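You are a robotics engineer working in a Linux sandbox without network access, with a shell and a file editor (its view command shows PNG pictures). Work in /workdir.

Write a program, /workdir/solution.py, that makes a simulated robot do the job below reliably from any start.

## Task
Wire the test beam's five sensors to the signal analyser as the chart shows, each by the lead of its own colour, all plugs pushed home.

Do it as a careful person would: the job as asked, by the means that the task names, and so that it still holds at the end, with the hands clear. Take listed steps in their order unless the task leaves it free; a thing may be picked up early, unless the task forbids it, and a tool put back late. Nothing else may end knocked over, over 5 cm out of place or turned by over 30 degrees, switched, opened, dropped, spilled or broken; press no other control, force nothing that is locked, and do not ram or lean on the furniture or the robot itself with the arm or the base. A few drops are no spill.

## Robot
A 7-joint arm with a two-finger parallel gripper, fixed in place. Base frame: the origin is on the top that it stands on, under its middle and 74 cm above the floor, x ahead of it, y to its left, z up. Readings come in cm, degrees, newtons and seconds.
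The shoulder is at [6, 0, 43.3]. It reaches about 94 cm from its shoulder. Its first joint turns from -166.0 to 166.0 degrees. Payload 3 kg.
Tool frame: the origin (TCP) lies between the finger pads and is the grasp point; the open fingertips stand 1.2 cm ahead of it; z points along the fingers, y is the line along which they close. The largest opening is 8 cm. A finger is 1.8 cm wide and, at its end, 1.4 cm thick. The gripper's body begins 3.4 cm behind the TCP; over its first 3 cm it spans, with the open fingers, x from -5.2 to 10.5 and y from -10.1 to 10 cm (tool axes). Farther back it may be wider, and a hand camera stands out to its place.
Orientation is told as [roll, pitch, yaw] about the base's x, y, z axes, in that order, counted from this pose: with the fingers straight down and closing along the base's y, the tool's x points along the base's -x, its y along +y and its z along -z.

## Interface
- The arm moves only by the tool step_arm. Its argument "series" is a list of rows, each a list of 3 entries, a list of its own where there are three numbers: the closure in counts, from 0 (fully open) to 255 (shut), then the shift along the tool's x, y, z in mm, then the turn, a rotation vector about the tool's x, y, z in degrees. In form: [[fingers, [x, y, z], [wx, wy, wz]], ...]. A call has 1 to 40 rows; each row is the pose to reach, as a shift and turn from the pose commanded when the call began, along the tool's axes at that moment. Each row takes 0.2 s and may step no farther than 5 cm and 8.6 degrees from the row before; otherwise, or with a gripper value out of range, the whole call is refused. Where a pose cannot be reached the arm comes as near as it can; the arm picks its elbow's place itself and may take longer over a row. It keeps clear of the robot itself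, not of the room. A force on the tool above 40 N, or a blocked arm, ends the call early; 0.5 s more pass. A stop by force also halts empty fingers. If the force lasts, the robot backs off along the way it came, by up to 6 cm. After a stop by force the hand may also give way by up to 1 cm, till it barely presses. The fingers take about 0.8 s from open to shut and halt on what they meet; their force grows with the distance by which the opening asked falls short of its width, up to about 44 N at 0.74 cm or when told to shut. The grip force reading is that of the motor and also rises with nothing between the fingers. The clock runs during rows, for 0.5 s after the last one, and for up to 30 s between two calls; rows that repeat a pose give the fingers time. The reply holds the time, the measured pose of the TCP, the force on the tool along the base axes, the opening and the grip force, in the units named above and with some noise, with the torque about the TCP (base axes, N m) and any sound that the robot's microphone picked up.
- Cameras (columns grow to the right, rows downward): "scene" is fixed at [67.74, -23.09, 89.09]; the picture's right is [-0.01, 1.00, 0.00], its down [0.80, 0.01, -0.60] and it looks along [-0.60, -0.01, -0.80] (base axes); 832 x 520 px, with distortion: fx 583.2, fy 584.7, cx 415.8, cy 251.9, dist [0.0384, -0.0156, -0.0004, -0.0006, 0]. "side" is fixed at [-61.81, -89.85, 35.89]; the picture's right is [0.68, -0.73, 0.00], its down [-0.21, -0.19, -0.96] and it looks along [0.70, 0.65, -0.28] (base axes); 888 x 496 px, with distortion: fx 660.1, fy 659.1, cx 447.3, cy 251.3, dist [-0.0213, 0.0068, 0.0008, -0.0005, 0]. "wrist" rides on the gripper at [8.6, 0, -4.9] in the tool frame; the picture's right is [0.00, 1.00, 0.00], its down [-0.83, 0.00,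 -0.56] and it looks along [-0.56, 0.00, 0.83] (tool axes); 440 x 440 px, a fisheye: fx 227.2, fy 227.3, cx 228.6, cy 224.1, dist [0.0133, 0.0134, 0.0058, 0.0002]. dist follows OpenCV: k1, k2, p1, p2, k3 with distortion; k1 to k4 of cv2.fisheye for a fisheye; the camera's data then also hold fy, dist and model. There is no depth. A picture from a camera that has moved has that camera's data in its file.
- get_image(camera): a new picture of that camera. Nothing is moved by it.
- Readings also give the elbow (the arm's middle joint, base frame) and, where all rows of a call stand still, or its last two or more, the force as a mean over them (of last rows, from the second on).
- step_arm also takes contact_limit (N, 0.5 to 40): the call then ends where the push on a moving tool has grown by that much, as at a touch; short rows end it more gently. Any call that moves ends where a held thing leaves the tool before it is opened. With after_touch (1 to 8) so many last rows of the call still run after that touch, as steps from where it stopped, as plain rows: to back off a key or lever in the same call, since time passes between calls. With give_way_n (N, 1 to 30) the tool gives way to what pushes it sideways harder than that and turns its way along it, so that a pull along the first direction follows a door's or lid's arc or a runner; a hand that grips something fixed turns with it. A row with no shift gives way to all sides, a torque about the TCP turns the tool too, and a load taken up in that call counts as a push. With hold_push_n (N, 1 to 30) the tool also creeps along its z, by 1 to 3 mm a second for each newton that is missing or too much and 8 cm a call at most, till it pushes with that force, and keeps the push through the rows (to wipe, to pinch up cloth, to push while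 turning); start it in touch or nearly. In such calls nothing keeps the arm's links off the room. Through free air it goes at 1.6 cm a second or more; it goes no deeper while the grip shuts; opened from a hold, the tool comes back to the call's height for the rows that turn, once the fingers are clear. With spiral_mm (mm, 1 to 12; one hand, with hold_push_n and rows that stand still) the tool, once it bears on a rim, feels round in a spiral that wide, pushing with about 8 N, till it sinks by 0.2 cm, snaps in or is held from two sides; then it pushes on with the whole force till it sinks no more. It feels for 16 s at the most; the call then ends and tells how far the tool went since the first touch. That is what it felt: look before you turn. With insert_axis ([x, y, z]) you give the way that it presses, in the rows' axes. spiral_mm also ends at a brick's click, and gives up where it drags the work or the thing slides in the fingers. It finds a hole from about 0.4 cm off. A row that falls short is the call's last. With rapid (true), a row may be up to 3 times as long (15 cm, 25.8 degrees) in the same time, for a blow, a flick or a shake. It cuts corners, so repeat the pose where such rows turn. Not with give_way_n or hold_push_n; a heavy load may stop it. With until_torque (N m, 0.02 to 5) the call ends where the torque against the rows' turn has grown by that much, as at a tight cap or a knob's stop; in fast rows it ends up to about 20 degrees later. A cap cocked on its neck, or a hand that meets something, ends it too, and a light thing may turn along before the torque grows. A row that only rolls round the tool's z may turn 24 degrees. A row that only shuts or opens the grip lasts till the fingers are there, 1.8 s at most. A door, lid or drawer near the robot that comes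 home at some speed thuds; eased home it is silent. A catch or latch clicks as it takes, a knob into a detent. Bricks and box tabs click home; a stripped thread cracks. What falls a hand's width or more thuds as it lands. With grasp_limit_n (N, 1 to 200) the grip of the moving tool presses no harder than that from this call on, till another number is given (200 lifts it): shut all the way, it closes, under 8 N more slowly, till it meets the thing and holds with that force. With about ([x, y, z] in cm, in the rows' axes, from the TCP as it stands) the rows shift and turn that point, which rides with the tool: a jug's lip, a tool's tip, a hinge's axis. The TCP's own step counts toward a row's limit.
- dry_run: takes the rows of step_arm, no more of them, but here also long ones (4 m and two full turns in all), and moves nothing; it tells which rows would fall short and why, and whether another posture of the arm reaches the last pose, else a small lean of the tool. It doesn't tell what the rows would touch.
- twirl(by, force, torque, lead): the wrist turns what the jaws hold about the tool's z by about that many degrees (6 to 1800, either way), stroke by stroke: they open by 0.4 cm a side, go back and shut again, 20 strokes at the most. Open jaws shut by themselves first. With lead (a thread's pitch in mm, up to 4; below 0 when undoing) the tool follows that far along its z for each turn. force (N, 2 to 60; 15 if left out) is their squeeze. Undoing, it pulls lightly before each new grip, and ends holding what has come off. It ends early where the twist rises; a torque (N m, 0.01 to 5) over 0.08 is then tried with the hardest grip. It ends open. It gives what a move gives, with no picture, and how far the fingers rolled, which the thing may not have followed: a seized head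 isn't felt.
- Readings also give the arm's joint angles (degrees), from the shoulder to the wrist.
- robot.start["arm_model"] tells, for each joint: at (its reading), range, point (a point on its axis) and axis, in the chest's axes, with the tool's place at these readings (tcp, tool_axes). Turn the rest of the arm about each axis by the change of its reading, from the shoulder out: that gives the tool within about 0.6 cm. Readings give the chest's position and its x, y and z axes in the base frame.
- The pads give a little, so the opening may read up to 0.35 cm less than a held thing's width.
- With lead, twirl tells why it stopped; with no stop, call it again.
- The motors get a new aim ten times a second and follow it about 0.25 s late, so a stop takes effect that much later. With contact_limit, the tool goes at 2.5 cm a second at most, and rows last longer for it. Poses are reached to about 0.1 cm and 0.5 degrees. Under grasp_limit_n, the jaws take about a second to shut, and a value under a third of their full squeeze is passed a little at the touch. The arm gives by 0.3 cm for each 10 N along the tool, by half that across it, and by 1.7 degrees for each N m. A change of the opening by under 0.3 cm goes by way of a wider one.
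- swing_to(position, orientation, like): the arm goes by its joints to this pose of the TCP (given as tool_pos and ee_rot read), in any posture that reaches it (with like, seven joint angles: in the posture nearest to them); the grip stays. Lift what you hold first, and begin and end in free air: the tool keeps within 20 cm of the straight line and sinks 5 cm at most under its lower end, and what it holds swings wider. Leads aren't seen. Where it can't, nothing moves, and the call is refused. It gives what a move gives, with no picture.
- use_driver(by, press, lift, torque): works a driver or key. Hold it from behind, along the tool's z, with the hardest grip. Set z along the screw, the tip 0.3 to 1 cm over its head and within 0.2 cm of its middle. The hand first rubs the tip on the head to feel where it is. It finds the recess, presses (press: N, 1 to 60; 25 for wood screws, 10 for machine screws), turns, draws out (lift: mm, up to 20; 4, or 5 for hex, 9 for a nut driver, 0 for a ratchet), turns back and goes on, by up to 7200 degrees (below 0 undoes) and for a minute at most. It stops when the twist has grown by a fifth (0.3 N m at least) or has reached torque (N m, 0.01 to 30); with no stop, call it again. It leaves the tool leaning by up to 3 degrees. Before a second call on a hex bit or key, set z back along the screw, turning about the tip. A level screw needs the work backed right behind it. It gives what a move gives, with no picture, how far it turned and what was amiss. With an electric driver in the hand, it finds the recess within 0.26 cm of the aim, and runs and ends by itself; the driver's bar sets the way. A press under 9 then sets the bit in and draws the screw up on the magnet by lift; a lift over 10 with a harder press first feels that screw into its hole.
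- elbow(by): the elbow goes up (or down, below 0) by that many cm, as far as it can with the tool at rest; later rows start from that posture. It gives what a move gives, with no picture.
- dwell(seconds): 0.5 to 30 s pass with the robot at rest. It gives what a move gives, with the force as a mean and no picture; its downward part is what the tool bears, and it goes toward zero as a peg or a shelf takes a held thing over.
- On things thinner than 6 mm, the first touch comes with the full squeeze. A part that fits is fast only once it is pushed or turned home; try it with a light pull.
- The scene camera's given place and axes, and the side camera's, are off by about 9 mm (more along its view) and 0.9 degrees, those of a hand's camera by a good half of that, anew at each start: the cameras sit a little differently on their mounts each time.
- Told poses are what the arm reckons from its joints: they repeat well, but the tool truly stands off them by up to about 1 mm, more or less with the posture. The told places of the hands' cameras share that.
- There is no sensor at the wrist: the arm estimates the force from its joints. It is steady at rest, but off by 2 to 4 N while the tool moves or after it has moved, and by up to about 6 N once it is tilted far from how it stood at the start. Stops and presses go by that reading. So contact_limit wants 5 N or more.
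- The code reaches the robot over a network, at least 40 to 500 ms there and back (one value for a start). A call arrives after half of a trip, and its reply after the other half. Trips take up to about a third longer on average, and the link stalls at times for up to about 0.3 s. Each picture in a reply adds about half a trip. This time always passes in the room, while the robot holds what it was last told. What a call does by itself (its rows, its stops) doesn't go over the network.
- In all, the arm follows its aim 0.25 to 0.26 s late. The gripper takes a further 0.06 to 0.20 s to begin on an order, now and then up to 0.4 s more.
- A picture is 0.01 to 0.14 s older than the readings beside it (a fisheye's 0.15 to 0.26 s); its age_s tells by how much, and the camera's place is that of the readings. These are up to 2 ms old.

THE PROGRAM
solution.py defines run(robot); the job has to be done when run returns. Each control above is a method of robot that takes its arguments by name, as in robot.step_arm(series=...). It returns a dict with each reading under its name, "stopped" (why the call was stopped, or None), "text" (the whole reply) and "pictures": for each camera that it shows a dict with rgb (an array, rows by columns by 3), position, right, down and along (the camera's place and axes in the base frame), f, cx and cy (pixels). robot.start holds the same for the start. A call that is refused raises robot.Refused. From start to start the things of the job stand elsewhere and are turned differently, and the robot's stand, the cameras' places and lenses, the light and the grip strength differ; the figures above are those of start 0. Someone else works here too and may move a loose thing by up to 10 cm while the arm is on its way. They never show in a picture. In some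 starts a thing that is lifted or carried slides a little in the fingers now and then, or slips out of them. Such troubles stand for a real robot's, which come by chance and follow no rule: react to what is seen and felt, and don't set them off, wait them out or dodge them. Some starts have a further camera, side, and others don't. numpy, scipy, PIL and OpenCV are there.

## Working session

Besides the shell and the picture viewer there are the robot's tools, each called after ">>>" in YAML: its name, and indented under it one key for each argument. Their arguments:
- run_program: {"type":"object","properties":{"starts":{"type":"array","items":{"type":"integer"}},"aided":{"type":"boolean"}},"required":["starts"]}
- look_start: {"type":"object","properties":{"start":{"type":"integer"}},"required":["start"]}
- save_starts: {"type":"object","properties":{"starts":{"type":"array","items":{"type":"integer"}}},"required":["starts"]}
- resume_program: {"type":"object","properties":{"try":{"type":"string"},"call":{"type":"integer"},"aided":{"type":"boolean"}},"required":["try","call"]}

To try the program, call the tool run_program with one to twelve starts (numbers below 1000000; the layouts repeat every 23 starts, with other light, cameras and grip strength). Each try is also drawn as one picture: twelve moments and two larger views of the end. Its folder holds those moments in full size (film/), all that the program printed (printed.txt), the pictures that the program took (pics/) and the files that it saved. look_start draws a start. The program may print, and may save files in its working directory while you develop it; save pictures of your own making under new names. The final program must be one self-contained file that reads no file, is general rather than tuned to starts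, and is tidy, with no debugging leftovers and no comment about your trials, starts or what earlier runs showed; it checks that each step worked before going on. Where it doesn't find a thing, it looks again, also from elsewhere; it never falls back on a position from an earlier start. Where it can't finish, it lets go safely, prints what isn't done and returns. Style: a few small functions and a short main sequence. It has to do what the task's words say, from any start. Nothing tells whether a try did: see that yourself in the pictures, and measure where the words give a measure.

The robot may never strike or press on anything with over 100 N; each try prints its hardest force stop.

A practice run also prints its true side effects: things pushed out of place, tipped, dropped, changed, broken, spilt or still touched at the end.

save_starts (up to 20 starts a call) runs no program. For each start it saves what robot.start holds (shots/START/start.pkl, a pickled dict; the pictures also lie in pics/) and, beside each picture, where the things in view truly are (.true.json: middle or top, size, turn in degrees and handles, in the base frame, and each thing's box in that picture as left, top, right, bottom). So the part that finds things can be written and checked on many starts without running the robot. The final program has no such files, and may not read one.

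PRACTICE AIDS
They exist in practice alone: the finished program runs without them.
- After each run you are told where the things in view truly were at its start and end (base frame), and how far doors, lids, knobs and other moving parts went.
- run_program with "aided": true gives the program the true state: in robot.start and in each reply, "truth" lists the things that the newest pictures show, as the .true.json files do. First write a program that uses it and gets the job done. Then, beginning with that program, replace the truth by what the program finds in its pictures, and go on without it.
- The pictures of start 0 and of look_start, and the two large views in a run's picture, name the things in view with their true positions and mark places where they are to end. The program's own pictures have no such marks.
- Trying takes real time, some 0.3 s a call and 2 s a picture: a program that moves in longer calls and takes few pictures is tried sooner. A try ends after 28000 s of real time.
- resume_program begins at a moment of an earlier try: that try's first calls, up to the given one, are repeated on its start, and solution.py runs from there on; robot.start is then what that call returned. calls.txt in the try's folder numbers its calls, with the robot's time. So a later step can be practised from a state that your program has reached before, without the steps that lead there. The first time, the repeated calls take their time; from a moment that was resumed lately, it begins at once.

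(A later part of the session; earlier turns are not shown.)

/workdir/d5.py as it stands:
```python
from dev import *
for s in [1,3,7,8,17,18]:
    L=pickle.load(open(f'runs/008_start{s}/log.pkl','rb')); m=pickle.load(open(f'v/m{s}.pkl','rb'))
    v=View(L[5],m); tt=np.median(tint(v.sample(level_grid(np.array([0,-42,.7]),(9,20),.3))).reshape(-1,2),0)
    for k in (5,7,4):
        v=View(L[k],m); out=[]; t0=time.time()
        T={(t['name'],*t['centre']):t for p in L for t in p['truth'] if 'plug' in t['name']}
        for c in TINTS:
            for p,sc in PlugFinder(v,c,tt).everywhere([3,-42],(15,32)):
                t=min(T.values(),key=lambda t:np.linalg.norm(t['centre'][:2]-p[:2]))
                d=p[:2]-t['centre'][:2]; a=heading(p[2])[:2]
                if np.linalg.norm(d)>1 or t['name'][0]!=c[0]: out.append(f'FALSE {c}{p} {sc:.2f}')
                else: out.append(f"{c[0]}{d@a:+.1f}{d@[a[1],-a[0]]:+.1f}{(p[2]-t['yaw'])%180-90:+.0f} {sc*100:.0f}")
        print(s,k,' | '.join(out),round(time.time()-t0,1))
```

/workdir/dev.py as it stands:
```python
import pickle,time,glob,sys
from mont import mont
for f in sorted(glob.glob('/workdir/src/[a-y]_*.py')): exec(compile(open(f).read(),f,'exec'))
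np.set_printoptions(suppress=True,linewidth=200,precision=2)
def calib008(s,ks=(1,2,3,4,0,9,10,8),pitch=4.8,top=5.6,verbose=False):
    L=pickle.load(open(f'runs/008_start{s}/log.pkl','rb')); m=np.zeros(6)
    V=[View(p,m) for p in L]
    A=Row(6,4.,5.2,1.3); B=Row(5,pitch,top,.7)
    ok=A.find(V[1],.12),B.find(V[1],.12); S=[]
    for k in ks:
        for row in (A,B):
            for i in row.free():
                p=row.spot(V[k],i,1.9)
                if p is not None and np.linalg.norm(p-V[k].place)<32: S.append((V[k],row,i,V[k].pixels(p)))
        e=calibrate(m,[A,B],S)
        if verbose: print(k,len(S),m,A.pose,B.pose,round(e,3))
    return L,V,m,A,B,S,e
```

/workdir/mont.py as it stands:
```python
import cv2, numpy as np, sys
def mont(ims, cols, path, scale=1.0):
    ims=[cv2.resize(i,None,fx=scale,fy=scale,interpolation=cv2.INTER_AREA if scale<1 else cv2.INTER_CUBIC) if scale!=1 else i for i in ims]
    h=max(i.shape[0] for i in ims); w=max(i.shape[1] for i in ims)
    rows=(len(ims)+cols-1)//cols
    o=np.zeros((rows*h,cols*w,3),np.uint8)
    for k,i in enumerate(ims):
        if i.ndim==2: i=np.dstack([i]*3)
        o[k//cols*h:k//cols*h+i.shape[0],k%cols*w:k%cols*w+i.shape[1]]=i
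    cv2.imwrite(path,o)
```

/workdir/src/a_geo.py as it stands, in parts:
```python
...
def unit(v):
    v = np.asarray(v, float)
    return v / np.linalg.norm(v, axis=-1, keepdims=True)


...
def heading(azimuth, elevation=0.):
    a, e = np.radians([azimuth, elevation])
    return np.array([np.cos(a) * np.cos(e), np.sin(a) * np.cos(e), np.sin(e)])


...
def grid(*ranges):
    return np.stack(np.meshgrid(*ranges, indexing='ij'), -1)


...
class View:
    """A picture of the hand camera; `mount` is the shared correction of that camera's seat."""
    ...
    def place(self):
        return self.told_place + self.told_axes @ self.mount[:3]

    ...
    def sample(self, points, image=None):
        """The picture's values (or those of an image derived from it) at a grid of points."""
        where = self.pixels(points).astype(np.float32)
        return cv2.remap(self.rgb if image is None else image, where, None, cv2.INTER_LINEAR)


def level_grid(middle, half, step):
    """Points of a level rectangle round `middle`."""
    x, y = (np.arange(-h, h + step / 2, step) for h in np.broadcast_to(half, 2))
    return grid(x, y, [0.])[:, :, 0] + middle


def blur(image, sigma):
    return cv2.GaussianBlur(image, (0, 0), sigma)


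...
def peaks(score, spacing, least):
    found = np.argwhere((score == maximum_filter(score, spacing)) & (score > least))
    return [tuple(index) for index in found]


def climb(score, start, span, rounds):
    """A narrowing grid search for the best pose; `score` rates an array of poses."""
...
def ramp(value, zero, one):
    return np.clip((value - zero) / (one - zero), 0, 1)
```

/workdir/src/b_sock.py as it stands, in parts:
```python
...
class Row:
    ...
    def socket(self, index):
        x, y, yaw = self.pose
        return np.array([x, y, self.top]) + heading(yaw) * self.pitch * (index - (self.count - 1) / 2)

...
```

```bash
cd /workdir/src && cat > c_plug.py <<'E'


# ---------------------------------------------------------------- colours and plugs

# log(red / green) and log(blue / green), less those of the table top
TINTS = {'red': (1.2, 0.), 'yellow': (.3, -.6), 'green': (-.5, -.4), 'blue': (-.25, .65), 'white': (.17, .11)}
PLUG_RADIUS = .7
# A plug along its axis, from its middle towards the pin: (from, to, radius)
CABLE, RELIEF, BODY, BARREL, PIN = (-4., -2.3, .2), (-2.3, -1.5, .35), (-1.5, 0., .7), (0., 1.3, .6), (1.3, 2.3, .2)


def tint(rgb):
    logs = np.log(np.asarray(rgb, np.float32) + 6)
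    return logs[..., [0, 2]] - logs[..., [1]]


def likeness(tints, colour):
    """How much of this colour, from 0 to 1, is in pixels with these tints."""
    size, full = np.linalg.norm(tints, axis=-1) + 1e-6, np.linalg.norm(TINTS[colour])
    along = tints @ unit(TINTS[colour])
    if colour == 'white':
        return (ramp(along, .02, .15) * ramp(size, .55, .35)).astype(np.float32)
    return (ramp(along, .1 * full, .85 * full) * ramp(along / size, .8, .92)).astype(np.float32)


def cover(s, t, parts):
    """The blurred outline of these parts of a plug, s along its axis and t across."""
    inside = np.max([np.minimum(np.minimum(s - a, b - s), r - abs(t)) for a, b, r in parts], axis=0)
    length = np.minimum(s - parts[0][0], parts[-1][1] - s)
    width = np.max([np.where((s >= a) & (s <= b), r - abs(t), -1) for a, b, r in parts], axis=0)
    return ramp(np.maximum(inside, np.minimum(length, width)), -.15, .15)


def agreement(samples, pattern):
    """The correlation of each row of samples with the pattern; faint ones count less."""
    samples, pattern = samples - samples.mean(-1, keepdims=True), unit(pattern - pattern.mean())
    return samples @ pattern / np.sqrt((samples ** 2 + .01).sum(-1))


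class PlugFinder:
    """Matches a plug's outline, lying level at the height z, with one colour of one view."""

    def __init__(self, view, colour, table_tint, z=PLUG_RADIUS):
        tints = tint(blur(view.rgb, .5)) - table_tint
        self.view, self.colour, self.z = view, colour, z
        self.maps = np.dstack([likeness(tints, colour), likeness(tints, 'white')])

    def score(self, poses, step=.1):
        """How much there is a plug at each of the poses (x, y, azimuth)."""
        s, t = grid(np.arange(-3.2, 2.7, step), np.arange(-1.2, 1.21, step)).reshape(-1, 2).T
        a = np.radians(poses[:, 2:])
        x, y = poses[:, :1] + s * np.cos(a) - t * np.sin(a), poses[:, 1:2] + s * np.sin(a) + t * np.cos(a)
        own, grey = np.moveaxis(self.view.sample(np.dstack([x, y, 0 * x + self.z]), self.maps), 2, 0)
        if self.colour == 'white':
            return agreement(own, cover(s, t, [CABLE, RELIEF, BODY, BARREL, PIN]))
        return (.75 * agreement(own, cover(s, t, [CABLE, RELIEF, BODY]))
                + .25 * agreement(grey, cover(s, t, [BARREL, PIN])))

    def near(self, place, reach):
        """The best pose near a place, and its score."""
        steps = np.arange(-reach, reach + .1, .4)
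        poses = grid(place[0] + steps, place[1] + steps, np.arange(0, 360, 15)).reshape(-1, 3)
        return climb(self.score, poses[self.score(poses, .3).argmax()], [.4, .4, 12], 4)

    def everywhere(self, middle, half):
        """The poses of the plugs in a rectangle with their scores, the likeliest first."""
        points = level_grid(np.r_[middle, self.z], half, .2)
        own = self.view.sample(points, self.maps)[..., 0]
        blobs = blur(own, 2) - blur(own, 7)
        spots = sorted(peaks(blobs, 9, .25), key=lambda index: -blobs[index])[:14]
        found = []
        for pose, score in sorted((self.near(points[index], 1.2) for index in spots), key=lambda fit: -fit[1]):
            if score > .55 and all(np.linalg.norm(pose[:2] - other[:2]) > 1.2 for other, _ in found):
                found.append((pose, score))
        return found
E
cd /workdir && sed -i "s/out.append(f'FALSE {c}{p} {sc:.2f}')/out.append(f'F{c[0]}{p[:2].round()} {sc*100:.0f}')/" d5.py && python d5.py
```

```text
1 5 r+0.0+0.2+3 79 | r+0.1+0.1+1 78 | y-0.0-0.3+2 86 | y-0.0-0.3+3 83 | Fy[ 17. -63.] 67 | Fy[ 14. -57.] 65 | g-0.1+0.1-1 83 | g-0.0+0.1+2 83 | b+0.0-0.3+2 92 | b+0.1-0.3+2 90 | w-0.7+0.1-2 89 | w-0.5+0.1-3 88 | Fw[ -5. -63.] 66 | Fw[ -5. -59.] 65 | Fw[  5. -57.] 65 | Fw[  3. -53.] 64 3.0
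1 7 r+0.2-0.1+0 90 | r+0.1-0.1+2 88 | Fr[ -4. -31.] 57 | Fr[ -9. -23.] 57 | g+0.1-0.0+1 92 | g+0.1-0.1+0 92 | Fg[ -3. -31.] 58 | Fg[  3. -31.] 57 | w-0.0+0.0-1 92 | w+0.0-0.0-2 90 | Fw[  3. -10.] 59 | Fw[ -2. -17.] 57 | Fw[ -3. -10.] 56 2.1
1 4 r+0.1-0.2+2 83 | r+0.1-0.2+4 81 | y+0.3+0.0+8 68 | Fy[  3. -58.] 61 | Fy[ 15. -64.] 61 | Fy[  6. -57.] 59 | g+0.1-0.1+1 90 | g+0.1-0.1+3 86 | Fg[ -3. -38.] 63 | b+0.5-0.0+5 78 | b+0.5-0.1+4 74 | w+0.0-0.1+0 92 | w-0.1-0.1+1 90 | Fw[  5. -57.] 65 | Fw[ -5. -59.] 64 | Fw[ -3. -10.] 63 | Fw[  2. -10.] 62 | Fw[  3. -53.] 61 | Fw[ -2. -17.] 58 3.2
3 5 r+0.3-0.0+1 80 | r+0.3+0.1+2 79 | y-0.1-0.1+2 87 | y-0.1-0.2+2 82 | g+0.2+0.1+0 82 | g+0.3+0.1-1 79 | b-0.1-0.1+0 92 | b-0.1-0.2+1 91 | Fb[  8. -62.] 57 | w-0.5+0.1-2 89 | w-0.2+0.1-2 89 | Fw[  5. -63.] 69 | Fw[  6. -59.] 68 | Fw[  1. -51.] 64 | Fw[ -2. -54.] 63 2.1
3 7 r+0.2-0.1+0 91 | r+0.2-0.0+2 90 | g+0.1+0.0+0 91 | g+0.1+0.0-2 89 | Fg[  2. -30.] 57 | Fg[ -3. -30.] 56 | w+0.1+0.1-1 93 | w+0.0+0.0-2 90 1.7
3 4 r+0.1-0.0+2 84 | r+0.1-0.0+4 81 | y-0.1+0.2+6 68 | g+0.1+0.0+2 89 | g+0.1+0.0+2 85 | b-0.2+0.0+4 75 | b-0.2+0.1+4 74 | Fb[  5. -59.] 69 | Fb[ 14. -59.] 65 | w-0.0-0.1+1 93 | w-0.0-0.0+1 91 | Fw[  1. -51.] 73 | Fw[ -2. -54.] 72 | Fw[  2. -10.] 63 | Fw[ -2. -10.] 60 | Fw[  7. -59.] 58 | Fw[ -5. -18.] 56 2.4
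7 5 r+0.3+0.0+2 84 | r+0.4+0.0+2 83 | y+0.1-0.0+4 84 | y+0.1-0.0+4 80 | Fy[ 19. -68.] 62 | g+0.2+0.1+1 86 | g+0.2+0.1+0 86 | b-0.1-0.1+1 91 | b-0.1-0.1+2 89 | w-0.2+0.1-1 90 | w-0.1+0.1-1 89 | Fw[  3. -61.] 68 | Fw[  4. -57.] 67 | Fw[ -5. -68.] 67 | Fw[ -5. -64.] 65 | Fw[ -9. -23.] 56 2.6
7 7 r+0.1-0.0+1 92 | Fr[ -9. -32.] 59 | Fr[ -4. -32.] 59 | g-0.0+0.1+0 94 | g-0.0+0.0+1 94 | Fg[  2. -32.] 59 | Fg[ -2. -32.] 58 | w+0.0+0.1-1 94 | Fw[  2. -22.] 60 | Fw[  5. -29.] 60 | Fw[ -2. -22.] 59 | Fw[ -5. -23.] 59 | Fw[ -3. -10.] 58 | Fw[  3. -10.] 58 1.5
7 4 r+0.1-0.0+4 84 | r+0.1+0.0+3 82 | Fy[ 10. -62.] 68 | y+0.0+0.2+8 65 | y-0.0+0.2+8 63 | Fy[  3. -63.] 57 | g+0.0+0.1+2 92 | g+0.0+0.1+3 87 | Fg[ -2. -45.] 58 | b-0.1+0.0+5 72 | b-0.2+0.0+5 70 | Fb[-12. -68.] 63 | Fb[  9. -62.] 61 | w+0.0-0.0+1 94 | w-0.0+0.0+1 93 | Fw[  9. -62.] 71 | Fw[ -5. -64.] 70 | Fw[  3. -62.] 68 | Fw[  4. -58.] 66 | Fw[ -3. -10.] 65 | Fw[  3. -10.] 63 | Fw[ -5. -23.] 61 | Fw[ -2. -22.] 60 | Fw[  2. -22.] 59 2.9
8 5 r+0.5-0.1+4 80 | r+0.5-0.1+2 80 | y+0.1+0.2+2 87 | y+0.0+0.2+4 85 | Fy[ 17. -64.] 68 | g+0.4-0.1+1 84 | g+0.4-0.1+0 84 | b+0.1+0.1+1 92 | b+0.0+0.1+2 91 | w-0.2-0.1-2 90 | w-0.2-0.0-2 89 | Fw[ -4. -55.] 65 | Fw[ -5. -63.] 65 | Fw[ -5. -59.] 63 | Fw[ -4. -51.] 62 2.4
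8 7 r+0.4-0.0+1 91 | r+0.3+0.0+2 90 | Fr[ -4. -30.] 56 | g+0.3+0.0-1 92 | g+0.3+0.0+1 92 | Fg[  3. -30.] 58 | w+0.2+0.0+0 92 | w+0.2+0.0-2 91 | Fw[ -2. -17.] 55 | Fw[ -9. -17.] 55 | Fw[  4. -10.] 55 | Fw[  2. -17.] 55 1.7
8 4 r+0.2-0.0+3 84 | r+0.2+0.0+4 80 | Fy[ 16. -57.] 67 | y-0.2+0.4+27 63 | Fy[  1. -59.] 61 | g+0.2+0.0+2 90 | g+0.1+0.0+3 86 | b+0.2+0.1+4 76 | b+0.1+0.1+3 70 | w+0.1-0.1+1 93 | w+0.1-0.0+1 91 | Fw[ 14. -57.] 82 | Fw[ -3. -51.] 64 | Fw[ -4. -55.] 61 | Fw[ -3. -10.] 58 | Fw[ -5. -18.] 57 | Fw[  3. -10.] 56 | Fw[ -2. -17.] 55 | Fw[  2. -17.] 55 2.3
17 5 r+0.4-0.1+2 84 | r+0.4-0.1+1 82 | y+0.1+0.1+4 84 | y+0.0+0.2+5 81 | Fy[ 13. -62.] 65 | Fy[ 18. -69.] 56 | g+0.4-0.2+2 83 | g+0.4-0.1+3 81 | b-0.1+0.0+2 92 | b-0.1+0.0+1 91 | Fb[ 13. -59.] 59 | w-0.1-0.1-2 91 | w-0.0-0.0-2 90 | Fw[  6. -59.] 66 | Fw[ -5. -68.] 63 | Fw[  8. -56.] 63 | Fw[ -5. -64.] 62 | Fw[-6. -9.] 55 2.9
17 7 r+0.1-0.0+1 91 | Fr[ -9. -33.] 59 | Fr[ -4. -33.] 58 | Fr[ -9. -27.] 56 | g+0.1-0.1+0 92 | g+0.2-0.0+1 91 | Fg[ -7. -23.] 60 | Fg[ -7. -33.] 56 | w-0.0+0.0-2 94 | Fw[  9. -23.] 56 | Fw[ -5. -23.] 56 1.5
17 4 r+0.1-0.1+3 85 | r+0.1-0.0+3 83 | Fr[-10. -42.] 62 | Fr[ -3. -39.] 55 | y+0.2-0.2+14 66 | y+0.2-0.0+11 66 | Fy[ 11. -62.] 59 | Fy[ 18. -68.] 55 | g-0.1-0.0+2 88 | g-0.1-0.0+3 82 | b-0.2-0.1+6 75 | b-0.2-0.1+6 73 | Fb[ 14. -64.] 64 | Fb[-12. -73.] 57 | Fb[-12. -67.] 56 | w-0.1-0.1+0 94 | w-0.1-0.1+0 94 | Fw[  6. -60.] 73 | Fw[  8. -56.] 72 | Fw[ -5. -69.] 72 | Fw[ -5. -65.] 66 | Fw[  5. -10.] 59 | Fw[ -5. -23.] 59 | Fw[-5. -9.] 59 | Fw[ -3. -16.] 57 | Fw[  0. -18.] 56 3.5
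18 5 r+0.5-0.1+3 78 | r+0.6-0.2+2 77 | y+0.0-0.1+0 87 | y-0.0-0.1+1 86 | Fy[ 12. -61.] 71 | g+0.4-0.1+0 84 | g+0.4-0.1+1 84 | b+0.2-0.1-0 92 | b+0.2-0.0+1 91 | Fb[ 12. -60.] 61 | Fb[ 19. -56.] 56 | w-0.2-0.1-3 86 | w-0.2-0.0-2 83 | Fw[  2. -62.] 64 | Fw[ -4. -56.] 60 | Fw[ -4. -52.] 60 | Fw[  4. -58.] 60 2.9
18 7 r+0.2-0.2+2 90 | r+0.2-0.1+2 88 | Fr[-10. -28.] 56 | g+0.1-0.1+1 92 | g+0.1-0.1+0 92 | Fg[ -3. -31.] 62 | Fg[  3. -31.] 58 | w+0.0-0.1-1 91 | w-0.0-0.1-1 85 | Fw[ -2. -17.] 58 | Fw[ -9. -18.] 58 | Fw[  2. -17.] 56 1.8
18 4 r+0.2-0.1+2 81 | r+0.1-0.0+3 78 | Fr[ -8. -41.] 60 | y+0.1-0.1+6 70 | Fy[ 10. -65.] 66 | y+0.1-0.2+10 66 | g+0.1-0.0+2 89 | g+0.1-0.0+3 84 | Fg[ -3. -38.] 60 | b+0.2-0.1+5 72 | b+0.2-0.1+5 69 | Fb[  4. -58.] 61 | w+0.0-0.2+2 92 | w-0.0-0.1+1 90 | Fw[  4. -58.] 67 | Fw[ -3. -52.] 63 | Fw[  2. -62.] 62 | Fw[ -4. -57.] 61 | Fw[ -2. -17.] 58 | Fw[  2. -17.] 57 | Fw[ -5. -18.] 56 3.6
```

```bash
cd /workdir/src && cat > d_chart.py <<'E'


# ---------------------------------------------------------------- the chart

CHART_LEAN = 60
CHART_HALF_WIDTH, CHART_LENGTH = 21., 30.4
CHART_ROWS = 21. - 4.5 * np.arange(5)


def chart_points(poses, u, v):
    """Points of the sheet, u to the right and v up, for poses (x, y, way one faces to read it) of its foot."""
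    x, y, a = (np.atleast_2d(poses)[:, [k]] for k in range(3))
    a, back, z = np.radians(a), v * np.cos(np.radians(CHART_LEAN)), v * np.sin(np.radians(CHART_LEAN))
    return np.dstack([x + back * np.cos(a) + u * np.sin(a), y + back * np.sin(a) - u * np.cos(a), z + 0 * x])


def find_chart(view):
    """The pose of the chart and how well it fits: a pale sheet with coloured lines, on the table."""
    u, v = grid(np.arange(-23, 23.1, 2), np.arange(-2.2, 23, .75)).reshape(-1, 2).T
    row = np.abs(v[:, None] - CHART_ROWS[:4])
    line = (np.abs(v[:, None] + .7 - CHART_ROWS[:4]).min(1) < .5) & (u > -12) & (u < 10)
    square = (row.min(1) < 1.6) & (u > -16) & (u < -12)
    pattern = 1. * ((abs(u) < CHART_HALF_WIDTH + .1) & (v > 0) & ~line & ~square)
    tints = tint(view.rgb)
    paper = (ramp(np.linalg.norm(tints, axis=2), .25, .12) * ramp(view.rgb.mean(2), 60, 130)).astype(np.float32)

    def fit(sigma):
        image = blur(paper, sigma)
        return lambda poses: agreement(view.sample(chart_points(poses, u, v), image), pattern)

    poses = grid(np.arange(27, 50, 1.), np.arange(-34, 4, 3.), np.arange(-36, 37, 6)).reshape(-1, 3)
    starts = poses[np.argsort(-fit(2.5)(poses))[:8]]
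    return max((climb(fit(1), start, [1, 2, 4], 5) for start in starts), key=lambda found: found[1])


def glyph(ink):
    """The biggest blot of an ink image, centred and scaled to a standard height."""
    _, labels, boxes, _ = cv2.connectedComponentsWithStats((ink > .5).astype(np.uint8))
    if len(boxes) < 2:
        return np.zeros(24 * 24)
    left, top, width, height, _ = boxes[1 + boxes[1:, 4].argmax()]
    scale = 20 / height
    move = np.array([[scale, 0, 12 - scale * (left + width / 2)], [0, scale, 2 - scale * top]])
    return blur(cv2.warpAffine(ink.astype(np.float32), move, (24, 24)), 1).ravel()


def digit_glyph(digit):
    return glyph(cv2.putText(np.zeros((48, 48), np.uint8), str(digit), (8, 38), cv2.FONT_HERSHEY_SIMPLEX, 1.2, 1, 4))


def read_row(view, pose, height):
    """The tint of one row's square and line, and how much its digit is like 1 to 6."""
    def patch(u, v):
        v, u = grid(height + v, u).transpose(2, 0, 1)
        return view.sample(chart_points(pose, u.ravel(), v.ravel()).reshape(*u.shape, 3))

    grey = patch(np.arange(16.4, 20.4, .1), np.arange(2.1, -2.1, -.1)).mean(2)
    digit = glyph(ramp(grey, np.percentile(grey, 80), np.percentile(grey, 3) - 1))
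    paper = np.median(tint(patch(np.arange(5, 10.), np.array([1.2, 1.8]))), (0, 1))
    line = np.median(tint(patch(np.arange(-11, 9.), np.array([-.7]))), (0, 1))
    return line - paper, [agreement(digit, digit_glyph(n)) for n in range(1, 7)]


def read_chart(view, pose):
    """{colour: index of its channel}, or None where a row is in doubt."""
    tints, digits = zip(*(read_row(view, pose, height) for height in CHART_ROWS))
    known = np.array(list(TINTS.values())) - TINTS['white']
    _, colours = linear_sum_assignment(np.linalg.norm(np.array(tints)[:, None] - known, axis=2))
    channels = np.argmax(digits, 1)
    second, first = np.sort(digits, 1)[:, -2:].T
    if DEBUG: print(np.array(tints).ravel(), channels + 1, first, second)
    if len(set(channels)) < len(channels) or min(first) < .6 or min(first - second) < .04:
        return None
    return {list(TINTS)[colour]: int(channel) for colour, channel in zip(colours, channels)}
E
cd /workdir && echo "DEBUG=True" >> dev.py && cat > d6.py <<'E'
from dev import *
ims=[]
def t(v):
    t0=time.time(); pose,sc=find_chart(v); print(pose,round(sc,2),round(time.time()-t0,1),read_chart(v,pose))
    vv,u=grid(np.arange(32,-2,-.1),np.arange(-23,23,.1)).transpose(2,0,1)
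    ims.append(v.sample(chart_points(pose,u.ravel(),vv.ravel()).reshape(*u.shape,3))[...,::-1].astype(np.uint8))
for s in [1,3,7,8,17,18]:
    L=pickle.load(open(f'runs/008_start{s}/log.pkl','rb')); m=pickle.load(open(f'v/m{s}.pkl','rb'))
    t(View(L[0],m))
mont(ims,3,'v/a.png',.8)
E
python d6.py
```

```text
[ 0.87 -0.09  0.08 -0.65 -0.61 -0.47 -0.38  0.55 -0.    0.01] [6 3 2 6 4] [0.41 0.8  0.61 0.92 0.81] [0.38 0.73 0.59 0.77 0.67]
[37.03 -3.75  1.25] 0.66 0.6 None
[ 0.98 -0.02  0.09 -0.73 -0.69 -0.48 -0.45  0.63 -0.01  0.  ] [2 3 1 6 4] [0.89 0.77 0.63 0.91 0.83] [0.64 0.73 0.61 0.78 0.68]
[ 36.78 -15.31  10.75] 0.81 0.4 None
[ 0.9  -0.08  0.09 -0.69 -0.64 -0.5  -0.42  0.57 -0.   -0.  ] [2 3 2 6 4] [0.89 0.77 0.62 0.91 0.83] [0.61 0.76 0.52 0.74 0.66]
[ 37.91 -11.81   1.  ] 0.79 0.4 None
[ 0.89 -0.05  0.08 -0.65 -0.59 -0.44 -0.37  0.59 -0.01  0.  ] [4 6 2 6 4] [0.74 0.54 0.6  0.91 0.83] [0.67 0.45 0.59 0.77 0.65]
[37.25 -7.69 11.25] 0.67 0.4 None
[ 0.98 -0.1   0.08 -0.74 -0.72 -0.51 -0.52  0.62 -0.01  0.  ] [2 3 2 6 4] [0.9  0.79 0.65 0.91 0.83] [0.58 0.71 0.61 0.74 0.67]
[ 37.31 -19.62   1.5 ] 0.86 0.4 None
[ 0.9  -0.01  0.08 -0.66 -0.68 -0.42 -0.48  0.64 -0.01  0.01] [4 3 2 6 4] [0.67 0.79 0.64 0.92 0.83] [0.63 0.73 0.61 0.77 0.66]
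[36.44 -6.25  2.75] 0.67 0.6 None
```

View /workdir/v/a.png

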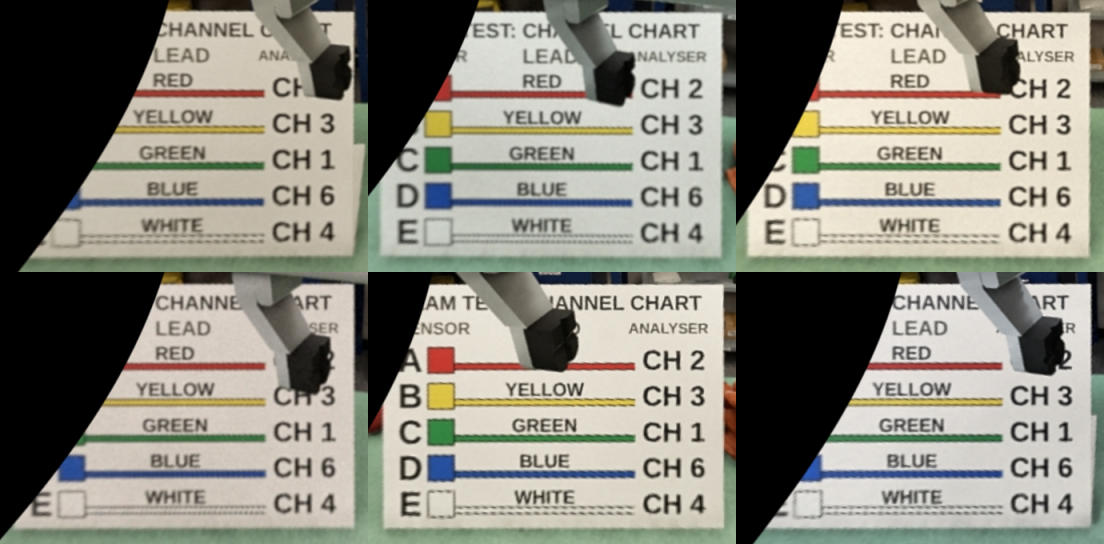

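```bash
cd /workdir && python - <<'E'
s=open('src/d_chart.py').read()
s=s.replace('''CHART_ROWS = 21. - 4.5 * np.arange(5)
''','''CHART_ROWS = 21. - 4.5 * np.arange(5)
# The pen strokes of the digits 1 to 6, as x, y, x, y, ...
DIGITS = ([1, 3, 5, 0, 5, 13, 1, 13, 9, 13],
          [1, 3, 2, 1, 5, 0, 8, 1, 8, 5, 2, 10, 1, 13, 9, 13],
          [1, 2, 3, 0, 7, 0, 8, 3, 7, 6, 4, 6, 7, 6, 9, 9, 7, 13, 3, 13, 1, 11],
          [7, 13, 7, 0, 6, 0, 0, 10, 9, 10],
          [8, 0, 2, 0, 1, 7, 4, 5, 7, 5, 9, 9, 7, 13, 3, 13, 1, 11],
          [8, 2, 6, 0, 3, 1, 1, 5, 1, 10, 4, 13, 7, 13, 9, 9, 7, 5, 4, 5, 1, 8])
''')
a=s.index('def digit_glyph'); b=s.index('def read_row')
s=s[:a]+'''def drawn_glyph(strokes):
    line = 4 * np.reshape(strokes, (-1, 2)).astype(np.int32) + 12
    return glyph(cv2.polylines(np.zeros((80, 80), np.uint8), [line], False, 1, 10))


'''+s[b:]
s=s.replace("[agreement(digit, digit_glyph(n)) for n in range(1, 7)]","[agreement(digit, drawn_glyph(strokes)) for strokes in DIGITS]")
s=s.replace("min(first) < .6 or min(first - second) < .04","min(first) < .8 or min(first - second) < .04")
s=s.replace("np.arange(-34, 4, 3.)","np.arange(-32, 8, 3.)")
open('src/d_chart.py','w').write(s)
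s=open('src/c_plug.py').read()
s=s.replace('''        self.maps = np.dstack([likeness(tints, colour), likeness(tints, 'white')])
''','''        own, grey = likeness(tints, colour), likeness(tints, 'white')
        if colour == 'white':
            own = own * ramp(maximum_filter(np.linalg.norm(tints, axis=2), 3), .6, .4)
        self.maps = np.dstack([own, grey])
''')
open('src/c_plug.py','w').write(s)
E
python d6.py; python d5.py | grep -o 'Fw[^|]*\|| w[^|]*' | awk '{print $1,$2,$NF}' | awk '{k=($1 ~ /^Fw/)?"F":"T"; print k,$NF}' | grep -v '\.' | sort | uniq -c | awk '{printf "%s%s:%s ",$2,$3,$1}'
python - <<'E'
from dev import *
L,V,m,A,B,S,e=calib008(7)
v=V[3]
for i in range(6):
    u=heading(A.pose[2]); n=heading(A.pose[2]+90); c=A.socket(i)-3.1*n+1.15*u
    a,b=grid(np.arange(1,-1,-.04),np.arange(-.7,.9,.04)).transpose(2,0,1)
    g=v.sample(c+a[...,None]*n+b[...,None]*u).mean(2)
    d=glyph(ramp(g,np.percentile(g,30),np.percentile(g,97))); print(i+1,np.array([agreement(d,drawn_glyph(s)) for s in DIGITS]))
E
```

```text
[ 0.87 -0.09  0.08 -0.65 -0.61 -0.47 -0.38  0.55 -0.    0.01] [6 3 1 6 4] [0.42 0.91 0.89 0.88 0.89] [0.4  0.72 0.64 0.87 0.72]
[37.03 -3.75  1.25] 0.66 0.6 None
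[ 0.98 -0.02  0.09 -0.73 -0.69 -0.48 -0.45  0.63 -0.01  0.  ] [2 3 1 6 4] [0.89 0.91 0.88 0.89 0.88] [0.73 0.74 0.65 0.86 0.74]
[ 36.78 -15.31  10.75] 0.81 0.4 None
[ 0.9  -0.08  0.09 -0.69 -0.64 -0.5  -0.42  0.57 -0.   -0.  ] [2 3 1 6 4] [0.92 0.91 0.89 0.91 0.89] [0.75 0.75 0.64 0.86 0.69]
[ 37.91 -11.81   1.  ] 0.79 0.4 {'red': 1, 'yellow': 2, 'green': 0, 'blue': 5, 'white': 3}
[ 0.89 -0.05  0.08 -0.65 -0.59 -0.44 -0.37  0.59 -0.01  0.  ] [6 6 1 6 4] [0.75 0.5  0.88 0.9  0.89] [0.7  0.49 0.63 0.86 0.73]
[37.25 -7.69 11.25] 0.67 0.4 None
[ 0.98 -0.1   0.08 -0.74 -0.72 -0.51 -0.52  0.62 -0.01  0.  ] [2 3 1 6 4] [0.9  0.9  0.86 0.9  0.91] [0.71 0.72 0.65 0.85 0.7 ]
[ 37.31 -19.62   1.5 ] 0.86 0.4 {'red': 1, 'yellow': 2, 'green': 0, 'blue': 5, 'white': 3}
[ 0.9  -0.01  0.08 -0.66 -0.68 -0.42 -0.48  0.64 -0.01  0.01] [6 3 1 6 4] [0.66 0.89 0.88 0.9  0.91] [0.62 0.7  0.65 0.87 0.7 ]
[36.44 -6.25  2.75] 0.67 0.5 None
F55:3 F56:3 F57:2 F58:7 F59:6 F60:6 F61:5 F62:5 F63:8 F64:2 F65:7 F66:4 F67:1 F69:1 F70:1 F71:1 F72:3 F73:1 F82:1 T83:1 T85:1 T86:1 T88:1 T89:5 T90:6 T91:5 T92:4 T93:4 T94:5 1 [0.88 0.68 0.6  0.5  0.6  0.58]
2 [0.64 0.9  0.76 0.58 0.59 0.64]
3 [0.56 0.75 0.88 0.61 0.69 0.7 ]
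4 [0.51 0.4  0.35 0.59 0.46 0.6 ]
5 [0.53 0.5  0.71 0.48 0.85 0.72]
6 [0.53 0.58 0.64 0.7  0.78 0.87]
```

```bash
cd /workdir && python - <<'E'
import json,glob
for s in range(23):
    T={}
    for f in glob.glob(f'shots/{s}/pics/*.true.json'):
        for t in json.load(open(f))['things']:
            if 'plug' not in t['name'] and 'lead' not in t['name']: T[t['name']]=(t['centre'][:2],t.get('yaw'))
    print(s,T)
E
cat > d7.py <<'E'
from dev import *
L=pickle.load(open(f'runs/008_start7/log.pkl','rb')); m=pickle.load(open(f'v/m7.pkl','rb'))
ims=[]
for z in (0,6):
  for k in (0,5,6):
    o=View(L[k],m).sample(level_grid(np.array([10,-78,z]),(35,18),.15))[...,::-1].astype(np.uint8).copy(); ims.append(o)
mont(ims,6,'v/a.png')
E
python d7.py
```

```text
0 {}
1 {'signal analyser': ([23.4, -24.4], -91.0)}
2 {'signal analyser': ([22.7, -25.5], -89.0)}
3 {}
4 {'signal analyser': ([22.3, -26.1], -93.0)}
5 {'signal analyser': ([22.3, -23.8], -90.0)}
6 {'signal analyser': ([23.0, -26.0], -90.0)}
7 {'signal analyser': ([22.9, -30.8], -108.0)}
8 {}
9 {}
10 {'signal analyser': ([22.0, -25.7], -92.0)}
11 {'signal analyser': ([23.0, -31.0], -90.0)}
12 {}
13 {'signal analyser': ([22.2, -24.3], -88.0)}
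14 {'signal analyser': ([23.0, -26.0], -90.0)}
15 {'signal analyser': ([22.5, -24.9], -101.0)}
16 {}
17 {'channel chart': ([46.9, -19.5], -89.0)}
18 {'signal analyser': ([23.1, -25.3], -69.0)}
19 {'signal analyser': ([22.3, -25.2], -93.0)}
20 {'signal analyser': ([22.7, -26.2], -81.0)}
21 {'signal analyser': ([23.5, -26.7], -81.0)}
22 {'signal analyser': ([23.3, -24.5], -89.0)}
```

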